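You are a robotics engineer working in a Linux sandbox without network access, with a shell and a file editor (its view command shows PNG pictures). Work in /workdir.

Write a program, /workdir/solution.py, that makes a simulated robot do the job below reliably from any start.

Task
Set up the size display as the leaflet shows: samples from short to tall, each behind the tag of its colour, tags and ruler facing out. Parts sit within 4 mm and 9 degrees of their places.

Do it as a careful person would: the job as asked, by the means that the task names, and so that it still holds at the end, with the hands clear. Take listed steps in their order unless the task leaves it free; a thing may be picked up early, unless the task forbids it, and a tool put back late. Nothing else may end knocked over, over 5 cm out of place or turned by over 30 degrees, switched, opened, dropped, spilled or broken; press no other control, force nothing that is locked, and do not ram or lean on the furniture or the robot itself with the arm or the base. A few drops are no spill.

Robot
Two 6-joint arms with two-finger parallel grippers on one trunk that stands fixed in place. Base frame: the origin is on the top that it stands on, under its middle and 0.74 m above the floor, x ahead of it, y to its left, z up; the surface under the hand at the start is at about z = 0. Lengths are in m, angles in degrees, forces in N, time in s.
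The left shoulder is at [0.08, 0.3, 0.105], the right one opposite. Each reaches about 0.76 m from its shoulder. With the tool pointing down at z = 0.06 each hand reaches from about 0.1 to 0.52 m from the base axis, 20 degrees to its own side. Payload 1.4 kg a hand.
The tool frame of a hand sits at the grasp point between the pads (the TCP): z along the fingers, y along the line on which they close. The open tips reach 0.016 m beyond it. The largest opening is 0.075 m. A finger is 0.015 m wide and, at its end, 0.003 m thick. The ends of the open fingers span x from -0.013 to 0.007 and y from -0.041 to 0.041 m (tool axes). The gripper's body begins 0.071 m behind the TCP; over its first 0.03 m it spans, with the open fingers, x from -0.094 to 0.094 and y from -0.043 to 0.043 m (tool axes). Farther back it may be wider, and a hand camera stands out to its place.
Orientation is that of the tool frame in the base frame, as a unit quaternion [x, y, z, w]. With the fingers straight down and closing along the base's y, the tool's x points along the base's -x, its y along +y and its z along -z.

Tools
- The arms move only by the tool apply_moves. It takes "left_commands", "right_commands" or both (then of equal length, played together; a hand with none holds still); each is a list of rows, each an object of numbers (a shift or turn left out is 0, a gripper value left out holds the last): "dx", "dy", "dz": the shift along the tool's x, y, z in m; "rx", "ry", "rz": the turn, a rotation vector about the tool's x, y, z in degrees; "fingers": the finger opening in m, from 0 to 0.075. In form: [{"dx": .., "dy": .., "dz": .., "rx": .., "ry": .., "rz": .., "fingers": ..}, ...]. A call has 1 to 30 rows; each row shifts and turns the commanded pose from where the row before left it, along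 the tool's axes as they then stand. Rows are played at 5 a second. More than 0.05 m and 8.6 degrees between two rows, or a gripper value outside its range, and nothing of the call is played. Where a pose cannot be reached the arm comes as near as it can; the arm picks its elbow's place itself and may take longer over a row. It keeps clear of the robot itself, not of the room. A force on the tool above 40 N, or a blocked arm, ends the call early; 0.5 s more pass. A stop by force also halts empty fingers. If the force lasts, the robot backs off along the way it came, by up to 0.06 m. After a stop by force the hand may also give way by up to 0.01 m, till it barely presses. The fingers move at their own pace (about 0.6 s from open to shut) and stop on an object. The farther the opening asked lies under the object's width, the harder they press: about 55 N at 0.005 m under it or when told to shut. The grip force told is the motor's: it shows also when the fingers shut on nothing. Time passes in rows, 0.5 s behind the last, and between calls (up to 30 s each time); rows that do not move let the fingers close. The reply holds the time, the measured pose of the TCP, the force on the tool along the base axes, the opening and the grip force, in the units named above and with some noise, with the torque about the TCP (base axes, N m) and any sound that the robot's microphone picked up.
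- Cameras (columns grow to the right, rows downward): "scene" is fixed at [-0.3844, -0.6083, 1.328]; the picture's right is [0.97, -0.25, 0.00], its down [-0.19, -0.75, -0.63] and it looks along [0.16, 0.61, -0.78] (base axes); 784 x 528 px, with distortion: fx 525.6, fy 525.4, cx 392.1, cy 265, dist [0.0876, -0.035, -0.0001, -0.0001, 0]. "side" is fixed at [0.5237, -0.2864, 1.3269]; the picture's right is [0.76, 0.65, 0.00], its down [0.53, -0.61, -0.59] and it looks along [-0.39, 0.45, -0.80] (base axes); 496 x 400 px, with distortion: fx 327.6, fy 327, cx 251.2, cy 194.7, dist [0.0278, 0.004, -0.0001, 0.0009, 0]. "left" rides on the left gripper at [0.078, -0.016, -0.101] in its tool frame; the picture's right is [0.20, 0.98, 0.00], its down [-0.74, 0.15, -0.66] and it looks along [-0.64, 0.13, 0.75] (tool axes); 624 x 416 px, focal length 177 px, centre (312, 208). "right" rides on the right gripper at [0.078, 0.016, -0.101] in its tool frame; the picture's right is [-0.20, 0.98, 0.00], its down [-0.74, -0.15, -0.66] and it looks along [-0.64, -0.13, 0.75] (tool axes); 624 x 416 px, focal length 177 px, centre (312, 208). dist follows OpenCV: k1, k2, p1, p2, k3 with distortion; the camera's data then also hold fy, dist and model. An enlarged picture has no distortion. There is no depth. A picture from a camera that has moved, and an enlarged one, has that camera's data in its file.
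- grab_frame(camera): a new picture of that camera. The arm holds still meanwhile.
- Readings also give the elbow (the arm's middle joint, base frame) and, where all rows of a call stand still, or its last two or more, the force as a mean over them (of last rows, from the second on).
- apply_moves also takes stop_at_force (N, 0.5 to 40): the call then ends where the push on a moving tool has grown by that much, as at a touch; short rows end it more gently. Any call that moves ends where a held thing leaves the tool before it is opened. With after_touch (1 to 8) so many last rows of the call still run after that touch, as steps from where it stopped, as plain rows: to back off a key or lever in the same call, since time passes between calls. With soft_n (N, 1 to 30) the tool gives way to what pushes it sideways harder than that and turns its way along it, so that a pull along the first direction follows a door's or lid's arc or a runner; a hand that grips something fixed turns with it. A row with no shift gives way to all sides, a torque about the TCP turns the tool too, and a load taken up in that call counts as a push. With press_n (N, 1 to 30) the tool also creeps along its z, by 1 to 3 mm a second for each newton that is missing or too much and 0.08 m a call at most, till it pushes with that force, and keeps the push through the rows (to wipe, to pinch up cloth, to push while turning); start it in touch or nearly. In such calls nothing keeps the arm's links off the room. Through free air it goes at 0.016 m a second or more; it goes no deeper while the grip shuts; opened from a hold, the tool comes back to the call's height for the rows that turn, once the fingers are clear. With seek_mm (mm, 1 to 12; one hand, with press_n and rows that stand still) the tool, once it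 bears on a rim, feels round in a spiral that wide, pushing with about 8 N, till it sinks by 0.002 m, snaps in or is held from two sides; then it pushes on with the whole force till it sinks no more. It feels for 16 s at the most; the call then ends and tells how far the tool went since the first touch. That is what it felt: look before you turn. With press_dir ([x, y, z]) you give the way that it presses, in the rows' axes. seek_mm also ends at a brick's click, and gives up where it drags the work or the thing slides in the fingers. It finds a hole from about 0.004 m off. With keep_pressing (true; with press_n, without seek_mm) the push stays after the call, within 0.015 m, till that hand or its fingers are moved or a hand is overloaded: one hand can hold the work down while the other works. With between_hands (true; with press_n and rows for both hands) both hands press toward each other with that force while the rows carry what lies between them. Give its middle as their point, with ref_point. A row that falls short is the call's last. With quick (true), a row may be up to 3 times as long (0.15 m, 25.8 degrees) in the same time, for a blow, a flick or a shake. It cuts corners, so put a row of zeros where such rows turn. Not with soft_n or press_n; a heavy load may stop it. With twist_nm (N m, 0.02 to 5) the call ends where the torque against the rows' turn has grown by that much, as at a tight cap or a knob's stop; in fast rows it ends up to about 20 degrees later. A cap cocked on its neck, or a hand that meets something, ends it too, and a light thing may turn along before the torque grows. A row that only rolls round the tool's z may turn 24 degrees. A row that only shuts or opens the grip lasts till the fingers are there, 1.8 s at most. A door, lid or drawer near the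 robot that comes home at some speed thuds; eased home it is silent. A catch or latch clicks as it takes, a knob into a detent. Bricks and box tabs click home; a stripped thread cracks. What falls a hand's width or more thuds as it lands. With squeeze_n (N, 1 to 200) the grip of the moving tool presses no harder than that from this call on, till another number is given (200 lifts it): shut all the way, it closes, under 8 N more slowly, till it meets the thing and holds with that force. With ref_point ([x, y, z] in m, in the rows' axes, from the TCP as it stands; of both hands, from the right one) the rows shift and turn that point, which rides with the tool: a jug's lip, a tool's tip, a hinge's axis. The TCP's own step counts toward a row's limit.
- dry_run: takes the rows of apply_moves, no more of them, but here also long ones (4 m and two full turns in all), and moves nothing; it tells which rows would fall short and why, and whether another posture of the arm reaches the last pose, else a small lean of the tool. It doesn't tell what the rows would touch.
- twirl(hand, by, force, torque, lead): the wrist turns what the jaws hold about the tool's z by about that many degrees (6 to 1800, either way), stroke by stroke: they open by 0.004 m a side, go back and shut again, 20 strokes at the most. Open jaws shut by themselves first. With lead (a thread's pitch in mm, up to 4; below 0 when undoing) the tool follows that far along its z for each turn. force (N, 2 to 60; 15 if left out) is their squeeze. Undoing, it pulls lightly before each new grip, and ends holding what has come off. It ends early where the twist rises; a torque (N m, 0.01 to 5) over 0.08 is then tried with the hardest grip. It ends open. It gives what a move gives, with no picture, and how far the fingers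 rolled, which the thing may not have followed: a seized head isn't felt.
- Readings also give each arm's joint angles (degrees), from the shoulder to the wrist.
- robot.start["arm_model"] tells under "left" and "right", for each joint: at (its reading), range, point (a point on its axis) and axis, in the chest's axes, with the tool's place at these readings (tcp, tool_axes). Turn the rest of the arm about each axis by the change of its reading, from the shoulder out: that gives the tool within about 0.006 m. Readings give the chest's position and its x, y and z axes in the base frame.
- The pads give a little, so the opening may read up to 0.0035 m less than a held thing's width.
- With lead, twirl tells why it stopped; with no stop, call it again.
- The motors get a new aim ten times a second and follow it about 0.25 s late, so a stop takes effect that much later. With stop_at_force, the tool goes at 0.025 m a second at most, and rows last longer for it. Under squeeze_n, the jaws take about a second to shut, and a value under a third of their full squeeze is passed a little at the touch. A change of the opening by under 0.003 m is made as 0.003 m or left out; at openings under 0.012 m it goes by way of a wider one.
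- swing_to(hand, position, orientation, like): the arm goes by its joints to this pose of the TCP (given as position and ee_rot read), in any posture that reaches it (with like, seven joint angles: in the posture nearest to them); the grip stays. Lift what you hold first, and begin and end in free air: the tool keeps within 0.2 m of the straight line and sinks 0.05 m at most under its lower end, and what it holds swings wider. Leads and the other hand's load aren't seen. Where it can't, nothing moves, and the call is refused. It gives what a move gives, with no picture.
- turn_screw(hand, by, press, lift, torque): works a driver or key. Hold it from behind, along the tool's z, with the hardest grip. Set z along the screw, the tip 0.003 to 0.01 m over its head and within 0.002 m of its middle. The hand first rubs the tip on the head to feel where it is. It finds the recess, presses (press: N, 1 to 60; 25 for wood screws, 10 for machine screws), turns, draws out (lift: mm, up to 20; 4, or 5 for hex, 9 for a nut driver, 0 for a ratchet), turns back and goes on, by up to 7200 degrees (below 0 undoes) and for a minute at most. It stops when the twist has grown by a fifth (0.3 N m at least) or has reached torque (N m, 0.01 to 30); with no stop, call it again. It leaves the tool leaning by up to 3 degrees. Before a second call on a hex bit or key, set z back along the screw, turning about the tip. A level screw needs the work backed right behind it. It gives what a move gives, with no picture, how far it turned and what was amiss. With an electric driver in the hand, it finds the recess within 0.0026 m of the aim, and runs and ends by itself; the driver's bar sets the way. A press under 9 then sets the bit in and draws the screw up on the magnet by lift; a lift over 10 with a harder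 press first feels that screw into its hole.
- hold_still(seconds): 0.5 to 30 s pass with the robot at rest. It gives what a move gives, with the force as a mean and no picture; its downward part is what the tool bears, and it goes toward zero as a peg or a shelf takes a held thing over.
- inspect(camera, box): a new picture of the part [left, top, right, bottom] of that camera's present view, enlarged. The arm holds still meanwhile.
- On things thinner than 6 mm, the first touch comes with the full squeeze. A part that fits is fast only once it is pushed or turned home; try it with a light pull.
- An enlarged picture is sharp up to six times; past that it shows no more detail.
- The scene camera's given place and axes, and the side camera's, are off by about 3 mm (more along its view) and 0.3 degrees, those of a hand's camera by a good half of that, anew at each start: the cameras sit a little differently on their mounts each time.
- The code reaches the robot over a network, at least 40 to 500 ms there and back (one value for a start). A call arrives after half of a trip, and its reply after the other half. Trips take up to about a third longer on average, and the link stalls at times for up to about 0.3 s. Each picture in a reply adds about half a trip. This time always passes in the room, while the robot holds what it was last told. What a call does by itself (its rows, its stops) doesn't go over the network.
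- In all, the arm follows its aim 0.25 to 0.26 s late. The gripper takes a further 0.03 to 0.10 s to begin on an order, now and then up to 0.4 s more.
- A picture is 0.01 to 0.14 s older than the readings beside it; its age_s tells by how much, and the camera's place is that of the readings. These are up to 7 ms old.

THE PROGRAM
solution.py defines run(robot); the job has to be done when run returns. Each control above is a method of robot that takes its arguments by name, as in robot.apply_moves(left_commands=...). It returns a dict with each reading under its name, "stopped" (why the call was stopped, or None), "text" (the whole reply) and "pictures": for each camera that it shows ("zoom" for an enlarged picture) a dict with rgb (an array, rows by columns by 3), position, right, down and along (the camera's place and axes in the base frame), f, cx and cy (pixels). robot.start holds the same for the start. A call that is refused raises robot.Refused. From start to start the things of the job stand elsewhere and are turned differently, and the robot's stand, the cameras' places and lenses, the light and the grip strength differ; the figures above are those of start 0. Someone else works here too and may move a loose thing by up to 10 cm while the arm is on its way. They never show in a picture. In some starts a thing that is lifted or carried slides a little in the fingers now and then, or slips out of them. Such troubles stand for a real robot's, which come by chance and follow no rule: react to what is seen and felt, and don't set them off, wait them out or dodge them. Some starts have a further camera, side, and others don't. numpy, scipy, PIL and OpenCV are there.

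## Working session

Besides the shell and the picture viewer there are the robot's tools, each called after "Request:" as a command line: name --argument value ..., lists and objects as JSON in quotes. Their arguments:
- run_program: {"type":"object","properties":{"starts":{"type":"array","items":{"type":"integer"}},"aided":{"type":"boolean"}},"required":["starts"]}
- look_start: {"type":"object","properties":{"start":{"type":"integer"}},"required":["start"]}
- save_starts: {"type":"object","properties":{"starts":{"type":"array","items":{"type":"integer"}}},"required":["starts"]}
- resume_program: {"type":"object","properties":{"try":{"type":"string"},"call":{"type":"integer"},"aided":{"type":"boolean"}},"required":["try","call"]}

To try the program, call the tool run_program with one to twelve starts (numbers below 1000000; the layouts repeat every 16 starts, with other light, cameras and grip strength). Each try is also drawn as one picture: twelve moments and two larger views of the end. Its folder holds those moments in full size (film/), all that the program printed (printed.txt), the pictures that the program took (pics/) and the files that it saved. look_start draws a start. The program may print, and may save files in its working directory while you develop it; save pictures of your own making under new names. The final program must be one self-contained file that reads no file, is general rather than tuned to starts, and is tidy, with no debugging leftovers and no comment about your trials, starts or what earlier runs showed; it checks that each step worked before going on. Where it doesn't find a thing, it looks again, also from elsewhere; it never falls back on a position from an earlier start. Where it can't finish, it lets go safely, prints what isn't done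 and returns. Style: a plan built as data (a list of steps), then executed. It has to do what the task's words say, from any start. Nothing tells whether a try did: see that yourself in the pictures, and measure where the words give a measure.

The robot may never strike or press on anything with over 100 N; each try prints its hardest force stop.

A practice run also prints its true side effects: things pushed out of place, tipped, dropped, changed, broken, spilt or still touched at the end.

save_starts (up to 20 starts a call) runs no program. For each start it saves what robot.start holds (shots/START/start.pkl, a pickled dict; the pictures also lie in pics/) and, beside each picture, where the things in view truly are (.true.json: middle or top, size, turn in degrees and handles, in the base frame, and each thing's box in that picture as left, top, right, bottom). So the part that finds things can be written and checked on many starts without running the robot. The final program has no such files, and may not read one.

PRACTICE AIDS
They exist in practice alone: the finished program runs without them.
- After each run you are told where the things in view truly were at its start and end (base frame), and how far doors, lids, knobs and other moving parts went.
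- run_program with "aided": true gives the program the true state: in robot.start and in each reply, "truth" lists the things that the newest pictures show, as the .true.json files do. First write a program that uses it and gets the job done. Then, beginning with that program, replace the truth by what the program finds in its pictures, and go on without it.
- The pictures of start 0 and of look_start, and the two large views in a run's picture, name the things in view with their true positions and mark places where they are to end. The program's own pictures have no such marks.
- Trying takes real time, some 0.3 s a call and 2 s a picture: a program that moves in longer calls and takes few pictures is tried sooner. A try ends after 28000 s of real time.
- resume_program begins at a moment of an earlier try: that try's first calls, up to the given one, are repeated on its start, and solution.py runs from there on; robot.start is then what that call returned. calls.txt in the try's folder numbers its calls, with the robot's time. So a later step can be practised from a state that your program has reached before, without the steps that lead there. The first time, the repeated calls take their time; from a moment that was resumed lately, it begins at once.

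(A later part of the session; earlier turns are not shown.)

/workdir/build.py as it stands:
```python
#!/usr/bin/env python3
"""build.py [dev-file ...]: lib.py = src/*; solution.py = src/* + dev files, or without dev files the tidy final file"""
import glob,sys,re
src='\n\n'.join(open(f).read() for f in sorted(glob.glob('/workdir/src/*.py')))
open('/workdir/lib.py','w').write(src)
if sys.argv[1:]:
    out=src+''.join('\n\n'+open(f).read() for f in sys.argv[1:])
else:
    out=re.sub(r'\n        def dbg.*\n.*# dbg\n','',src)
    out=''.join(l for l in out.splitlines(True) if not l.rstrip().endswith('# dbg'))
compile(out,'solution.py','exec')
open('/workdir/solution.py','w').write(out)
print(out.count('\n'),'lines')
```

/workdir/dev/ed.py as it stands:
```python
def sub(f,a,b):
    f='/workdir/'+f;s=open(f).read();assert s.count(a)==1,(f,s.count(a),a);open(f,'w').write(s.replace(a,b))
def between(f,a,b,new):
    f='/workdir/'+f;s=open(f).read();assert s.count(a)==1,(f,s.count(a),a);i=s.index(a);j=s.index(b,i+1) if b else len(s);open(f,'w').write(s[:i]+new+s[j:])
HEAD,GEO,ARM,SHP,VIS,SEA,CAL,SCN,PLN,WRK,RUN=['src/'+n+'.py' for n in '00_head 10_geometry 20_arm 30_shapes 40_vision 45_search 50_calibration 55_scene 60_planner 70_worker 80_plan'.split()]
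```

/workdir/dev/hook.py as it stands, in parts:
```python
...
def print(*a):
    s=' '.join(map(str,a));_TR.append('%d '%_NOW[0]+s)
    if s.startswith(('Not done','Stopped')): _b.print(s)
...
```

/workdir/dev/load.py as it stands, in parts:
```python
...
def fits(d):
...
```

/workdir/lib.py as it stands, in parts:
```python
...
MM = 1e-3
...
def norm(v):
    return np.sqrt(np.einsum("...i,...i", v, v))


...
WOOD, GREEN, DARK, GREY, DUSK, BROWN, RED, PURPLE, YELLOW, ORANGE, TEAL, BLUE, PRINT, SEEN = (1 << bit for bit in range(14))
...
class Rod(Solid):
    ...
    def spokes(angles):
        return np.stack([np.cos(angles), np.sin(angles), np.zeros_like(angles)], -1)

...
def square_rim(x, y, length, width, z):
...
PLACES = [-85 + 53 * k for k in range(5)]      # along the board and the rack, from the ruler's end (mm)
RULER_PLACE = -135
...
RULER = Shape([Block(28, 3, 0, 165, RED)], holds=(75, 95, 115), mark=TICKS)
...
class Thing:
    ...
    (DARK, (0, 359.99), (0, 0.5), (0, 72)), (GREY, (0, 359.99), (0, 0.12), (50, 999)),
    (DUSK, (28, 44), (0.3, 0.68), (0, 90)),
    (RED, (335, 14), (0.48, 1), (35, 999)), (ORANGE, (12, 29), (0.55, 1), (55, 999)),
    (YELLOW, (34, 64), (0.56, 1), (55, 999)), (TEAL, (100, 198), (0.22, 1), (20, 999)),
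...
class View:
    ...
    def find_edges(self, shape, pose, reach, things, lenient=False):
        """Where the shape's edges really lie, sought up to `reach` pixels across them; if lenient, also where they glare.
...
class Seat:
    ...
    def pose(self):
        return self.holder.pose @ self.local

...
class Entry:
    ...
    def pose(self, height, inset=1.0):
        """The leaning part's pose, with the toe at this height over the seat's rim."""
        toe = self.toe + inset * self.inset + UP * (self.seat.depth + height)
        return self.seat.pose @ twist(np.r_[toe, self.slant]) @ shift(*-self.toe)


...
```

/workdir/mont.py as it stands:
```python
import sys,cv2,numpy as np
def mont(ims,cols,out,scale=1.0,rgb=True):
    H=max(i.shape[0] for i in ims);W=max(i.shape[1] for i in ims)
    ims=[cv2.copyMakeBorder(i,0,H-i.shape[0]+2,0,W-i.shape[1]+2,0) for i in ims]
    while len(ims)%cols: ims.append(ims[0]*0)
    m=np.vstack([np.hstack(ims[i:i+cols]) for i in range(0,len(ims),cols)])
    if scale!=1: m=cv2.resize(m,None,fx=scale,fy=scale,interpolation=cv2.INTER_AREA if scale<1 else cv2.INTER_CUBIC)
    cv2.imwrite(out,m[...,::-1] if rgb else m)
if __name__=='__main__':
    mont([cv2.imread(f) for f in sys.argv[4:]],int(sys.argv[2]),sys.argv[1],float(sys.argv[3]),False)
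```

```bash
cd /workdir/dev; export OMP_NUM_THREADS=1; cat > e9.py <<'E'
from ed import *
sub(VIS,"""    (DUSK, (28, 44), (0.3, 0.68), (0, 90)),
""","""    (DARK, (0, 359.99), (0, 0.28), (0, 95)), (DUSK, (28, 44), (0.3, 0.68), (0, 90)),
""")
E
python3 e9.py; cd ..; python3 build.py dev/hook.py; cd dev; cat sf.py; for r in 026_start142 026_start150; do echo $r; grep -E "see tag rack|STEP (ruler|.*tag)|TROUBLE" ../runs/$r/trace.txt | cut -c1-110 | tail -42; done
```

```text
2226 lines
from load import *
# sf.py run call[:index] ... : overlays of single-view fits
F=fits('/workdir/runs/'+sys.argv[1]);T=[]
for a in sys.argv[2:]:
    c,_,k=a.partition(':');f=[f for f in F if f['call']==int(c)][int(k or 0)];T.append(show_fit(f))
while len(T)%2: T.append(T[0]*0)
cv2.imwrite('/workdir/tmp/a.png',np.vstack([np.hstack(T[i:i+2]) for i in range(0,len(T),2)])[...,::-1])
026_start142
648    see tag rack 0.85 11 [-1.  -0.9  0.2 -0.   0.  -0.2] 0
649    see tag rack 0.92 12 [-0.6 -0.3  1.  -0.   0.  -0.1] 0
693 STEP key light's tag
700    see tag rack 0.97 122 [ 0.1 -1.5 -0.3 -0.1  0.   0.5] 0
701    see tag rack 0.94 98 [ 0.6  0.  -0.7 -0.1 -0.1 -0.1] 0
733 STEP pill capsule's tag
739    see tag rack 0.95 104 [-0.8 -0.4  0.2  0.  -0.   0. ] 0
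740    see tag rack 0.92 81 [-0.3 -0.1 -0.2 -0.   0.   0.1] 0
777 STEP match case's tag
783    see tag rack 0.95 61 [ 1.6 -1.6  0.   0.  -0.1  0.5] 0
784    see tag rack 0.93 56 [-0.1 -0.1  0.2  0.  -0.1  0. ] 0
817 STEP monocular's tag
821    see tag rack 0.83 76 [-6.8  0.6 -1.1 -0.   0.   0.2] 0
822    see tag rack 0.66 63 [-6.  -0.   0.6 -0.1  0.1  0. ] 1
849   TROUBLE the monocular's tag did not go in
868   TROUBLE the monocular's tag did not go in
887   TROUBLE the monocular's tag did not go in
895    see tag rack 0.8 20 [ 6.  -0.6  0.5 -0.  -0.   0.4] 2
896    see tag rack 0.86 19 [-6.  -0.3 -0.6  0.  -0.  -0.1] 1
899    see tag rack 0.7 14 [-6.   0.4 -0.3  0.  -0.  -0.1] 1
924   TROUBLE the monocular's tag missed its seat
932    see tag rack 1.0 27 [ 0.   0.3 -0.1 -0.   0.   0. ] 0
933    see tag rack 1.0 22 [ 0.  -0.1  0.6  0.   0.  -0. ] 0
936    see tag rack 1.0 20 [-0.   0.7 -0.  -0.   0.   0.1] 0
950   TROUBLE the monocular's tag missed its seat
958    see tag rack 0.61 37 [-0.1 -0.9 -0.2  0.   0.  -0.2] 1
959    see tag rack 0.65 33 [-1.2 -0.2 -0.5 -0.1 -0.   0.1] 0
962    see tag rack 0.55 24 [ 2.6  0.5 -0.3  0.1  0.   0.1] 0
990   TROUBLE the monocular's tag missed its seat
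998    see tag rack 0.74 45 [-1.5  1.1  0.2 -0.1  0.  -0.3] 2
999    see tag rack 0.73 33 [-7.  -0.1  0.7 -0.1 -0.  -0. ] 1
1001    see tag rack 0.64 28 [-3.7  0.2  0.6 -0.1 -0.   0.2] 0
1019   TROUBLE the monocular's tag missed its seat
1025    see tag rack 0.87 33 [ 2.8  0.3 -0.4 -0.   0.  -0.1] 2
1026    see tag rack 0.95 18 [ 7.6  0.1  0.1 -0.  -0.  -0.1] 2
1029    see tag rack 1.0 18 [ 7.4  0.2  0.3 -0.  -0.   0.1] 2
1043    see tag rack 0.58 38 [12.4  0.9  1.   0.1 -0.2 -0.1] 2
1046    see tag rack 0.92 61 [ 0.6  0.3 -0.9  0.1 -0.  -0.4] 0
1047    see tag rack 0.72 43 [ 1.6  0.1 -0.8  0.1  0.1  0.2] 0
1081 STEP penlight's tag
1085    see tag rack 1.0 60 [-2.8 -0.4  1.5 -0.1 -0.   1. ] 2
1086    see tag rack 0.94 47 [-0.3 -0.1  0.2 -0.   0.  -0. ] 0
026_start150
1670   TROUBLE the pill capsule's tag did not go in
1726    see tag rack 0.57 55 [ 2.7 -2.8  0.3  0.   0.  -0.3] 1
1727    see tag rack 0.45 15 [ 2.2  0.3 -0.9  0.  -0.   0.5] 0
1727   TROUBLE the tag rack is not where it was
1747    see tag rack 0.56 54 [-0.6 -2.1 -1.9  0.   0.   0.1] 0
1748    see tag rack 0.44 14 [ 1.6  0.3  0.8 -0.   0.   0.3] 0
1748   TROUBLE the tag rack is not where it was
1770    see tag rack 0.6 58 [ 0.4 -1.5 -1.7 -0.   0.  -0.5] 1
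1771    see tag rack 0.48 16 [ 2.5  0.2  0.8 -0.   0.   0.4] 0
1771   TROUBLE the tag rack is not where it was
1790    see tag rack 0.6 58 [-0.9 -2.2 -2.3  0.   0.  -0.1] 1
1791    see tag rack 0.44 21 [-9.4 -0.1 -0.1  0.  -0.  -0.5] 1
1791   TROUBLE the tag rack is not where it was
1868    see tag rack 0.74 75 [-4.1 -0.5 -1.  -0.1  0.  -1.2] 0
1869    see tag rack 0.52 16 [ 0.8  2.1  0.  -0.1 -0.   2.9] 0
1872    see tag rack 0.5 16 [ 0.2  0.9 -0.4 -0.  -0.   0. ] 0
1883   TROUBLE the pill capsule's tag did not go in
1889    see tag rack 0.77 79 [-0.1 -3.5 -1.1 -0.2  0.  -2.7] 0
1890    see tag rack 0.55 17 [ 7.6 -0.4  1.1 -0.   0.   0.5] 2
1892    see tag rack 0.55 17 [ 7.2  0.6  0.3 -0.  -0.   0.1] 2
1903   TROUBLE the pill capsule's tag did not go in
1909    see tag rack 0.67 62 [-8.9  0.1 -0.5 -0.1  0.  -0.3] 1
1912    see tag rack 0.71 66 [-8.1 -0.2 -0.  -0.2  0.   0.2] 1
1915    see tag rack 0.78 80 [ 1.9 -0.2 -1.2 -0.1  0.  -0.4] 0
1916    see tag rack 0.57 17 [ 7.4 -0.3  1.3 -0.   0.   0.6] 2
1919    see tag rack 0.52 16 [ 6.9  0.1 -0.  -0.   0.  -0.1] 2
1929   TROUBLE the pill capsule's tag did not go in
1935    see tag rack 0.7 64 [-5.7 -0.  -0.2 -0.1  0.  -0.1] 1
1936    see tag rack 0.52 15 [ 6.3  0.1  0.5 -0.   0.   0.1] 2
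1938    see tag rack 0.5 16 [ 1.2  0.1 -0.2 -0.  -0.  -0.1] 0
1948   TROUBLE the pill capsule's tag did not go in
2051 STEP match case's tag
2057    see tag rack 1.0 65 [-10.5   4.3   1.9  -0.   -0.1  -0.5] 0
2058    see tag rack 0.98 64 [-0.7 -0.1  0.1  0.  -0.1 -0. ] 0
2062    see tag rack 1.0 59 [-1.4 -0.1 -0.1 -0.  -0.   0. ] 0
2063    see tag rack 1.0 59 [-0.  -0.  -0.3  0.  -0.1 -0. ] 0
2096 STEP monocular's tag
2100    see tag rack 0.93 62 [ 3.3 -3.2  0.5  0.1  0.  -0.8] 0
2101    see tag rack 0.85 50 [-0.5  0.2  0.3  0.3  0.   0.1] 1
2135 STEP penlight's tag
2139    see tag rack 0.99 71 [ 0.5 -3.8 -0.9  0.2  0.1  1. ] 0
2140    see tag rack 1.0 71 [-0.6  0.2  0.1  0.4  0.1  0. ] 0
```

```bash
cd /workdir/dev; export OMP_NUM_THREADS=1; python3 sf.py 026_start142 821:0 822:1 783:0 1046:0; cp ../tmp/a.png ../tmp/b.png; python3 sf.py 026_start150 1726:1 1727:0 1915:0 1916:2; grep -nE "see tag rack|STEP (ruler|.*tag)|TROUBLE|take " ../runs/026_start150/trace.txt | cut -d: -f2- | awk '$1>1100 && $1<1700' | cut -c1-110
```

```text
1128   take match case [233.8 162.7   0.1] left 0.84 16 29 True
1167 STEP ruler
1167   take ruler [319.8 390.9   3.4] left 1.93 32 3 True
1172    see tag rack 1.0 6 [ 0.1 -0.  -0.  -0.  -0.  -0.6] 0
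1173    see tag rack 1.0 6 [ 0.1 -0.  -0.   0.  -0.   0. ] 0
1211   TROUBLE the ruler missed its seat
1230   TROUBLE the left hand did not get to its place
1248   TROUBLE the left hand did not get to its place
1254    see tag rack 0.86 55 [ 0.1  0.2 -0.2  0.1  0.1 -0.5] 0
1255    see tag rack 0.89 54 [ 0.4  0.2  0.5  0.1  0.1 -0. ] 2
1257    see tag rack 0.6 39 [-1.5 -1.4 -0.9  0.1 -0.1 -0.6] 0
1278   TROUBLE the ruler missed its seat
1333   take ruler [337.3 372.   32.6] left 4.43 72 28 False
1357    see tag rack 1.0 6 [ 2.6  0.  -0.   0.   0.   0.4] 0
1358    see tag rack 1.0 6 [ 2.5  0.  -0.3  0.  -0.   0.5] 0
1360    see tag rack 0.59 13 [ 1.5  0.2 -0.   0.   0.   1. ] 0
1376    see tag rack 0.46 19 [-0.5 -0.5  0.3 -0.  -0.  -0.7] 0
1381    see tag rack 0.8 53 [-1.4 -3.  -0.2 -0.1 -0.   0. ] 0
1404   take ruler [316.1 391.7   2.5] left 5.28 16 3 True
1411    see tag rack 0.79 54 [ 1.4 -2.6  0.7 -0.1  0.  -0.9] 1
1412    see tag rack 0.75 51 [-0.  -0.1  0.2 -0.   0.  -0. ] 0
1467 STEP key light's tag
1467   take key light's tag [313.5 181.4  11.6] left 2.47 8 4 True
1472    see tag rack 0.48 67 [ 0.5 -1.2  1.6  0.  -0.1  4. ] 0
1472   TROUBLE the tag rack is not where it was
1495   take key light's tag [313.5 181.4  11.6] left 2.47 8 4 True
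1499    see tag rack 0.5 69 [ 1.5 -0.9  0.2  0.1 -0.   3.9] 0
1500    see tag rack 0.36 43 [ 0.4  0.6  0.6  0.  -0.  -0.4] 0
1528 STEP pill capsule's tag
1528   take pill capsule's tag [308.2 338.8  11.7] left 1.87 16 4 True
1534    see tag rack 0.69 72 [ 3.6 -3.7  3.2  0.   0.2  0.1] 2
1535    see tag rack 0.53 52 [-3.3 -0.2 -1.4  0.3 -0.2 -0.2] 1
1563   TROUBLE the pill capsule's tag did not go in
1584   TROUBLE the pill capsule's tag did not go in
1601   TROUBLE the pill capsule's tag did not go in
1607    see tag rack 0.58 42 [-0.8  2.7 -0.3 -0.  -0.  -0.4] 0
1608    see tag rack 0.56 23 [10.2 -0.1 -1.   0.  -0.   0.1] 2
1611    see tag rack 0.57 23 [11.5  0.  -0.8  0.   0.  -0.2] 2
1627   TROUBLE the pill capsule's tag missed its seat
1635    see tag rack 0.97 32 [-14.5   0.1   0.3   0.    0.    0.1] 1
1639    see tag rack 0.91 51 [ 4.8 -0.5  0.5 -0.   0.  -0. ] 2
1640    see tag rack 1.0 29 [-6.  -0.1 -0.3 -0.  -0.  -0.1] 1
1643    see tag rack 1.0 26 [-0.7  1.9  0.3 -0.   0.  -0. ] 0
1654   TROUBLE the pill capsule's tag did not go in
1660    see tag rack 0.7 50 [-5.5 -0.3 -0.2 -0.2 -0.  -0.1] 0
1661    see tag rack 0.74 45 [ 0.4 -0.1  0.1 -0.1 -0.   0. ] 0
1663    see tag rack 0.7 40 [-1.3  0.6 -0.1  0.1 -0.  -0. ] 0
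1670   TROUBLE the pill capsule's tag did not go in
```

View /workdir/tmp/b.png

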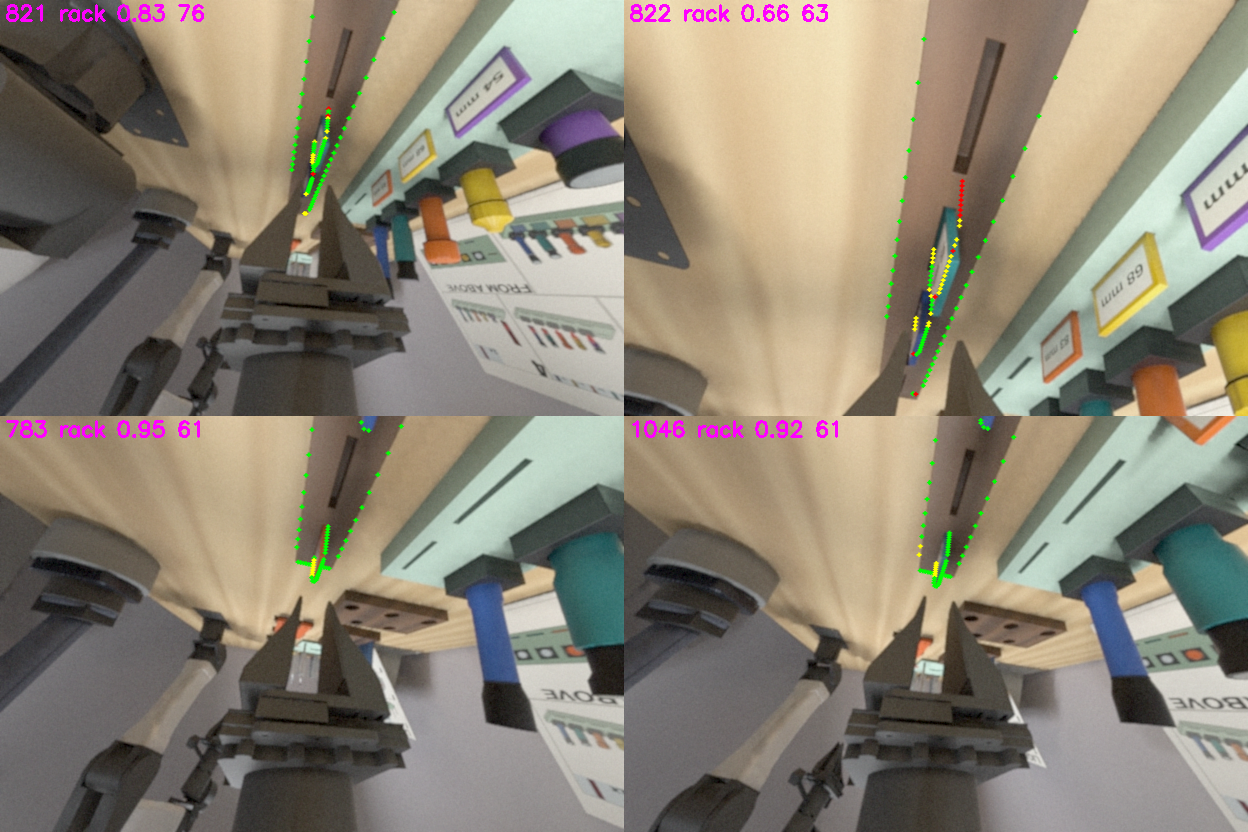

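View /workdir/tmp/a.png

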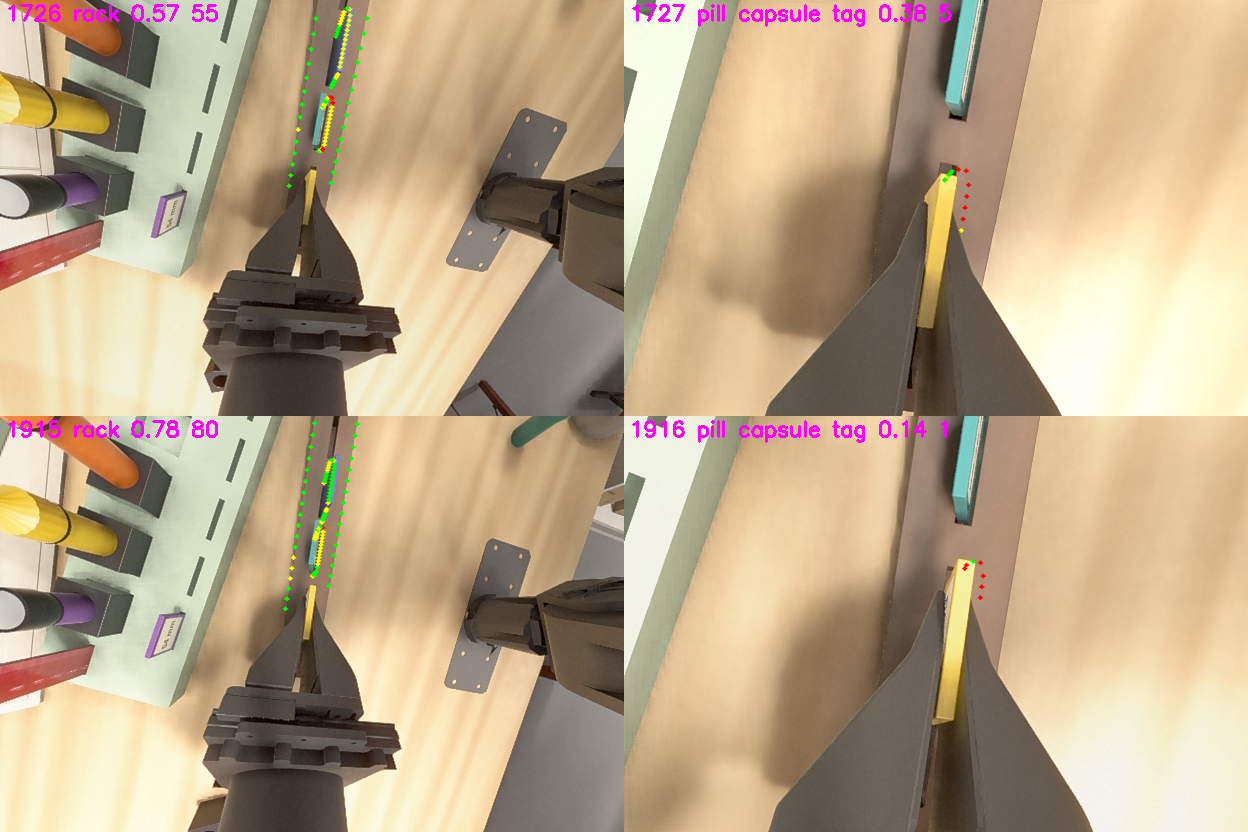

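```bash
cd /workdir/dev; export OMP_NUM_THREADS=1; cat > t_slot.py <<'E'
from load import *
out={}
for d in sys.argv[1:]:
    for f in fits('/workdir/runs/'+d):
        if f['who']!='<listcomp>' and f['who']!='measure' or isinstance(f['shape'],str) or f['shape'][0][0]!='rack' or f['support']<.92 or f['count']<45: continue
        v,g,things=f['make']()
        if v.f<200: continue
        inside=[Thing(m.name,m.shape,f['pose']@m.pose) for m in g.members[1:]]
        for k,x in enumerate([RULER_PLACE]+PLACES):
            if any(abs(m.pose[0,3]-x*MM)<.01 for m in g.members[1:]): continue
            if k==0 and any(t.shape is RULER and norm((t.pose-f['pose'])[:2,3])<.15 and t.pose[2,3]<.006 for t in things): continue
            rows=square_rim(x,0,37.5 if k else 29.5,5.5 if k else 4.5,24)
            for side in range(4):
                o=Rod.spokes(np.array(side*np.pi/2))
                class Sh:
                    def edges(s,eye,r=[r for r in rows if r[2]@o>.9]): return [np.array(c) for c in zip(*[(*q,0) for q in r])]
                off,sl=v.find_edges(Sh(),f['pose'],10,things+inside)
                if np.isfinite(off).sum()>=2: out.setdefault((k>0,side),[]).append(np.nanmedian(off/(sl[:,:3]@o))/MM)
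for k in sorted(out): print(k,len(out[k]),np.percentile(out[k],[25,50,75]).round(2))
E
python3 t_slot.py 026_start142 026_start143 026_start146 026_start149 026_start157 025_start130 025_start132 025_start134 023_start113 023_start117
```

```text
(False, 0) 7 [0.12 0.14 0.17]
(False, 1) 7 [-0.42 -0.4  -0.36]
(False, 2) 7 [0.8  0.82 0.82]
(False, 3) 9 [-0.43 -0.41 -0.41]
(True, 0) 24 [0.25 0.5  0.66]
(True, 1) 37 [0.17 0.23 0.27]
(True, 2) 32 [-0.33 -0.12  0.6 ]
(True, 3) 35 [-0.09  0.1   0.15]
```

```bash
cd /workdir; cat src/10_geometry.py | sed -n 1,70p; grep -n "^PAD\|^HOVER\|^INSET\|^SPARE" src/*.py; grep -n "class Grip" -A22 src/60_planner.py
```

```text
# ---------------------------------------------------------------- geometry

def shift(x=0.0, y=0.0, z=0.0):
    T = np.tile(np.eye(4), np.broadcast(x, y, z).shape + (1, 1))
    T[..., X, 3], T[..., Y, 3], T[..., Z, 3] = x, y, z
    return T


def turn(axis, angle):
    T = np.tile(np.eye(4), np.shape(angle) + (1, 1))
    i, j = (axis + 1) % 3, (axis + 2) % 3
    T[..., i, i] = T[..., j, j] = np.cos(angle)
    T[..., j, i], T[..., i, j] = np.sin(angle), -np.sin(angle)
    return T


def standing(x, y, yaw=0.0, z=0.0):
    return shift(x, y, z) @ turn(Z, yaw)


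def inv(T):
    return np.linalg.inv(T)


def twist(v):
    """The frame for a shift and a rotation vector."""
    v = np.asarray(v, float)
    T = shift(v[..., 0], v[..., 1], v[..., 2])
    T[..., :3, :3] = Rotation.from_rotvec(v[..., 3:].reshape(-1, 3)).as_matrix().reshape(v.shape[:-1] + (3, 3))
    return T


def untwist(T):
    angles = Rotation.from_matrix(T[..., :3, :3].reshape(-1, 3, 3)).as_rotvec()
    return np.concatenate([T[..., :3, 3], angles.reshape(T.shape[:-2] + (3,))], -1)


def apply(T, points):
    return np.asarray(points) @ np.swapaxes(T[..., :3, :3], -1, -2) + (T[..., None, :3, 3] if T.ndim > 2 else T[:3, 3])


def norm(v):
    return np.sqrt(np.einsum("...i,...i", v, v))


def unit(v):
    return v / np.maximum(norm(v), 1e-12)[..., None]


def heading(T):
    return np.arctan2(T[..., Y, X], T[..., X, X])


def lean(T):
    return np.arccos(np.clip(T[..., Z, Z], -1, 1))


def lying(T):
    return lean(T) > 45 * DEG


def ramp(value, low, high):
    return np.clip((value - low) / (high - low), 0, 1)


def spread_in(pose, deviations):
    """The covariance of a pose's twist, given six standard deviations in the frame that the pose is seen from."""
    back = pose[:3, :3].T
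    carry = np.block([[back, -back @ np.cross(np.eye(3), pose[:3, 3])], [np.zeros((3, 3)), back]])
    return carry @ np.diag(np.square(deviations)) @ carry.T
src/60_planner.py:198:PAD = shift(z=6 * MM)       # the middle of the pads' touch, in the tool's frame
src/60_planner.py:200:SPARE = 16 * MM             # how much wider than a part the fingers open
src/60_planner.py:201:HOVER = 16 * MM             # how high over its holder a part comes and goes
src/60_planner.py:202:INSET = 4.5 * MM            # how far from a seat's wall a leaning part comes down, and how deep it dips
206:class Grip:
207-    arm: Arm
208-    tool: np.ndarray        # the tool's frame in the part's
209-    width: float
210-    cost: float = 0.0
211-
212-    def is_shut_on_part(self):
213-        return abs(self.arm.width - self.width + 1 * MM) < min(4 * MM, self.width / 2)
214-
215-
216-def variants(shape):
217-    """The turns about its axis that leave a part looking the same."""
218-    count = shape.turns or 24
219-    return turn(Z, np.arange(count) * 2 * np.pi / count)
220-
221-
222-def spare_grips(shape, tool, tilt, by_edges):
223-    """Other places for a grip of this tilt, for a part that has fallen over or is hard to get at."""
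224-    if by_edges and abs(tilt) > 35:     # with the fingertips just clear of a top on which it lies flat
225-        balls, side = hand_balls(1, 0.0)[:2 * len(FINGER_BALLS[0][1])], np.sign(tool[Y, Z])
226-        beyond = (side * apply(tool, balls[:, :3])[:, Y] + balls[:, 3]).max() - shape.solids[0].half[Y]
227-        flat = shift(y=-side * (beyond + LEAST_GAP + 1 * MM)) @ tool
228-        return [flat] + [shape.turned(Y, way * np.pi / 2) @ flat for way in (-1, 1) if shape is not RULER and abs(tilt) % 16 == 8]
```

```bash
cd /workdir; sed -n 1,400p src/60_planner.py | sed -n '150,380p'
```

```text
        """Go straight up out of a narrow place, as far as nothing is in the way; tells whether that was of use."""
        path = self.arm.solve(line(self.arm.tool(self.arm.read), UP * 0.08, 17))
        path = path[np.isfinite(path.cumsum(0)).all(-1)]
        gaps = self.gaps(path).min(-1) if len(path) else np.zeros(1)
        clear = np.cumprod(gaps > min(gaps[0], 0) - 2 * LEAST_GAP)
        stop = np.argmax(np.minimum(gaps, TRAVEL_GAP) * clear)
        self.arm.rise(stop * 5 * MM)
        return stop > 0

    def go(self, goal):
        if np.isnan(goal).any():
            raise Failed(f"the {self.arm.hand} arm cannot reach")
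        self.arm.anchor()
        for _ in range(4):
            with suppress(Barred):
                if (way := self.route(goal)) is not None:
                    return self.arm.travel(way)
                if not self.climb():
                    break
        raise Failed(f"the {self.arm.hand} arm has no clear way")

    def vantage(self, points, near, far, used=()):
        """A roomy joint position, unlike the used ones, from which the camera has a slanting view of the points."""
        middle, count = points.mean(0), 3000
        spots = middle + RANDOM.uniform([-far, -far, max(self.floor, 0.05) + self.margin], [far, far, 0.24], (count, 3))
        q = self.arm.solve(standing(*spots.T[:2], RANDOM.uniform(-np.pi, np.pi, count), spots[:, Z])
                           @ turn(Y, RANDOM.uniform(-55, 35, count) * DEG) @ TOOL_DOWN)
        q = q[np.isfinite(q).all(-1) & (spots[:, X] > 0.1)]
        cameras = self.arm.tool(q) @ self.arm.mount()
        rays = middle - cameras[:, :3, 3]
        slant, ahead = np.arccos(-unit(rays)[:, Z]), np.sum(unit(rays) * cameras[:, :3, Z], -1)
        q = q[(norm(rays) > near) & (norm(rays) < far) & (slant > 25 * DEG) & (slant < 58 * DEG) & (ahead > 0.75)][:120]
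        best = (0.0, None)
        for position in q[self.gaps(q).min(-1) > 30 * MM] if len(q) else ():
            view = View(self.arm, q=position)
            seen = view.inside(view.project(points), 10) & ~view.hidden(points, self.things)
            fresh = min([joint_distance(position, other) for other in used] + [0.3])
            best = max(best, (seen.mean() ** 2 * fresh, position), key=lambda pair: pair[0])
        return best[1]


def line(tool, way, count=5):
    """Tool frames from this one on along a straight way."""
    return shift(*np.linspace(np.zeros(3), way, count).T) @ tool


# ---------------------------------------------------------------- choosing a grip

PAD = shift(z=6 * MM)       # the middle of the pads' touch, in the tool's frame
TIP = np.array([(0, 0, 16), (8, 0, 16), (-13, 0, 3)]) * MM
SPARE = 16 * MM             # how much wider than a part the fingers open
HOVER = 16 * MM             # how high over its holder a part comes and goes
INSET = 4.5 * MM            # how far from a seat's wall a leaning part comes down, and how deep it dips


@dataclass
class Grip:
    arm: Arm
    tool: np.ndarray        # the tool's frame in the part's
    width: float
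    cost: float = 0.0

    def is_shut_on_part(self):
        return abs(self.arm.width - self.width + 1 * MM) < min(4 * MM, self.width / 2)


def variants(shape):
    """The turns about its axis that leave a part looking the same."""
    count = shape.turns or 24
    return turn(Z, np.arange(count) * 2 * np.pi / count)


def spare_grips(shape, tool, tilt, by_edges):
    """Other places for a grip of this tilt, for a part that has fallen over or is hard to get at."""
    if by_edges and abs(tilt) > 35:     # with the fingertips just clear of a top on which it lies flat
        balls, side = hand_balls(1, 0.0)[:2 * len(FINGER_BALLS[0][1])], np.sign(tool[Y, Z])
        beyond = (side * apply(tool, balls[:, :3])[:, Y] + balls[:, 3]).max() - shape.solids[0].half[Y]
        flat = shift(y=-side * (beyond + LEAST_GAP + 1 * MM)) @ tool
        return [flat] + [shape.turned(Y, way * np.pi / 2) @ flat for way in (-1, 1) if shape is not RULER and abs(tilt) % 16 == 8]
    if shape.turns == 1 and not by_edges and abs(tilt) < 60:
        return [shift(x * MM, 0, 4 * MM) @ tool for x in (-8, 0, 8)]
    if shape is PLINTH and abs(tilt) < 60:      # at its edges, and from any side
        places = [turn(Y, (more - tilt) * DEG) @ TOOL_DOWN for more in (0, 4)]
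        places = [shift(*shape.middle - place[:3, Z] * [7 * MM, 0, 3 * MM]) @ place @ shift(*-TIP[:2].mean(0)) for place in places]
        return [shape.turned(axis, quarters * np.pi / 2) @ place for place in places
                for axis, quarters in ((Y, 0), (Y, 1), (Y, 2), (Y, 3), (X, 1), (X, 3))]
    return []


@cache
def grips_of(shape):
    """Tool frames for holding a part, the part's width between the pads for each, and how awkward it is."""
    yaws = np.arange(0, 360, 90) if shape.turns == 1 else [0]
    rows = []
    for height, yaw, tilt in itertools.product(shape.holds, yaws, range(-128, 129, 8)):
        by_edges = shape.turns == 1 and yaw % 180 == 90
        crosswise = abs(tilt) > 45 and shape.turns != 1     # nearer the tips, so that a lying part can be taken
        tool = turn(Z, yaw * DEG) @ turn(Y, -tilt * DEG) @ TOOL_DOWN @ inv(PAD) @ shift(z=-5 * MM * crosswise)
        tool[Z, 3] += height * MM - apply(tool, TIP)[:, Z].min()
        for place in [tool] * (abs(tilt) <= 80 or not shape.turns) + spare_grips(shape, tool, tilt, by_edges):
            width = 2 * (0.1 - shape.distance(apply(place @ PAD, [0, 0.1, 0])))
            if shape.turns:
                width = np.ptp(shape.corners @ place[:3, Y])
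            balls = hand_balls(1, width + SPARE)
            if (shape.distance(apply(place, balls[:, :3])) - balls[:, 3]).min() > 5 * MM:
                rows.append((place, round(width, 4), (tilt / 70) ** 2 + by_edges + 2 * (place is not tool)))
    return [np.array(column) for column in zip(*rows)]


def way_out(scene, arm, part, pose, tool, width):
    """The risk of the best straight way for the open hand to leave a part at this pose, and that way."""
    room, best = Room(scene, arm, width + SPARE, ignore=[part]), (np.inf, None)
    part = Thing(part.name, part.shape, pose)
    room.things.append(part)
    shut = hand_balls(arm.side, 0.0)
    across = unit(tool[:3, X] * [1, 1, 0])
    for way in (-tool[:3, Z], UP, unit(UP + across), unit(UP - across), across, -across):
        for length in (0.03, 0.045, 0.06, 0.08):
            if (part.distance(apply(tool, shut[:, :3]) + way * length) - shut[:, 3]).min() > 12 * MM:
                risks = room.risk(arm.solve(line(tool, way * length)))
                best = min(best, (risks.mean() + 2 * risks[-1] + 3 * length, way * length), key=lambda pair: pair[0])
                break
    return best


def view_cost(tools, arm, pose):
    """The hand's camera should see a place neither from the side nor from straight above."""
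    slant = np.arccos(unit((tools @ arm.mount())[..., :3, 3] - pose[:3, 3])[..., Z])
    return (np.maximum(slant - 55 * DEG, 0) / (20 * DEG)) ** 2 + (np.maximum(20 * DEG - slant, 0) / (30 * DEG)) ** 2


def station_costs(scene, arm, part, seat, tools, widths):
    """What it costs to hold a part in this seat and to lift it from there, for each grip and variant."""
    frames = seat.pose @ variants(part.shape) @ tools[:, None]
    q = arm.solve(np.stack([frames, shift(z=seat.depth + HOVER) @ frames]))
    q[:, ~np.isfinite(q).all((0, -1)) | (frames[..., Z, Z] > 0.2)] = np.nan
    costs = np.zeros(frames.shape[:2])
    for width in np.unique(widths):
        alike = widths == width
        costs[alike] = Room(scene, arm, width + SPARE, ignore=[part]).risk(q[:, alike]).sum(0)
        if width < SPARE:     # the open fingers might straddle a thin neighbour, and take it along
            costs[alike] += Room(scene, arm, 0.0, ignore=[part]).risk(q[0, alike]) / 2
    return costs + view_cost(frames, arm, seat.pose)


@dataclass
class Entry:
    """A leaning way into a seat: the toe, the lowest point of the part's foot, dips in first and is drawn to the wall."""
    seat: Seat
    toe: np.ndarray
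    inset: np.ndarray       # how far from the wall the toe comes down
    slant: np.ndarray       # the lean, as a rotation vector

    def pose(self, height, inset=1.0):
        """The leaning part's pose, with the toe at this height over the seat's rim."""
        toe = self.toe + inset * self.inset + UP * (self.seat.depth + height)
        return self.seat.pose @ twist(np.r_[toe, self.slant]) @ shift(*-self.toe)


def entries_of(shape, seat):
    """The ways to lean a part into a seat, each with a cost that grows as the lean gets smaller."""
    foot = shape.solids[0]
    if not shape.turns:
        return [(Entry(seat, out * foot.radius, -out * INSET, np.cross(UP, out) * slope * DEG), cost)
                for slope, cost in ((18, 0), (13, 0.4), (8, 1)) for out in Rod.spokes(np.arange(8) * np.pi / 4)]
    if shape.turns == 4:
        return [(Entry(seat, out * foot.half, -out * INSET, np.cross(UP, out) * slope * DEG), cost)
                for slope, cost in ((9, 0), (6, 0.4), (4, 1)) for out in np.array(list(itertools.product((-1, 1), (-1, 1), [0])))]
    return [(Entry(seat, out * foot.half, -out * INSET, np.cross(UP, out) * slope * DEG), cost)
            for slope, cost in ((13, 0), (10, 0.4), (7, 1.2)) for out in np.array([(-1, 0, 0), (1, 0, 0)])]


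def choose_entry(scene, part, grip, seat, turns, margin=0.0):
    """The cost of the best entry with the part in one of these turns about its axis, and that entry."""
    entries, costs = zip(*(pair for turned in turns
                           for pair in entries_of(part.shape, Seat(seat.holder, seat.local @ turned, seat.depth))))
    tools = np.array([[entry.pose(HOVER), entry.pose(-INSET, 0), entry.seat.pose] for entry in entries]) @ grip.tool
    q = grip.arm.solve(tools)
    q[~np.isfinite(q).all((1, 2))] = np.nan
    skin = part.shape.skin[part.shape.skin[:, Z] > seat.depth + 8 * MM]
    room = Room(scene, grip.arm, grip.width, apply(inv(grip.tool), skin), [part], margin=margin)
    costs = costs + room.risk(q).mean(1) + view_cost(tools[:, 0], grip.arm, seat.pose)
    return costs.min(), entries[costs.argmin()]


def choose_grip(scene, part, start, seat):
    """The best grip for carrying a part from one seat to another, or None."""
    tools, widths, awkward = grips_of(part.shape)
    options = []
    for arm in scene.arms:
        first, last = (station_costs(scene, arm, part, station, tools, widths) for station in (start, seat))
        costs = first + (last.min(1) + awkward)[:, None]
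        for k, variant in zip(*np.unravel_index(np.argsort(costs, None)[:40], costs.shape)):
            options.append((costs[k, variant], arm, k, variant, last[k].argmin()))
    grips = []
    for cost, arm, k, *turned in sorted(options, key=lambda option: option[0]):
        if np.isinf(cost) or len(grips) == 6:
            break
        first, last = variants(part.shape)[turned]
        grip = Grip(arm, first @ tools[k], widths[k], cost)
        grip.cost += way_out(scene, arm, part, start.pose, start.pose @ grip.tool, grip.width)[0]
        grip.cost += way_out(scene, arm, part, seat.pose, seat.pose @ last @ tools[k], grip.width)[0]
        if np.isfinite(grip.cost) and seat.depth:
            grip.cost += choose_entry(scene, part, grip, seat, [last @ inv(first)])[0]
        if np.isfinite(grip.cost):
            grips.append(grip)
    return min(grips, key=lambda grip: grip.cost, default=None)


def choose_stop(scene, part, start, seat, stops):
    """The grip and the stop with which the cheapest way to the seat begins, if the part is taken anew at each stop."""
    tools, widths, awkward = grips_of(part.shape)
    stations, grips = [start, seat, *stops], {}
    costs = np.array([np.concatenate([station_costs(scene, arm, part, station, tools, widths).min(1) + awkward / 2
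                                      for arm in scene.arms]) for station in stations])
    moves = np.array([(costs + row).min(1) for row in costs]) + 10
    while len(grips) < 40:
        onward, way = dijkstra(moves.T, indices=1, return_predecessors=True)[1], [0]
        if onward[0] < 0:
            break
        while way[-1] != 1:
            way.append(onward[way[-1]])
        for a, b in itertools.pairwise(way):
            if (a, b) not in grips:
                grips[a, b] = choose_grip(scene, part, stations[a], stations[b])
            if not grips[a, b]:
                moves[a, b] = np.inf
                break
        else:
            return grips[0, way[1]], stations[way[1]]
    return None
```

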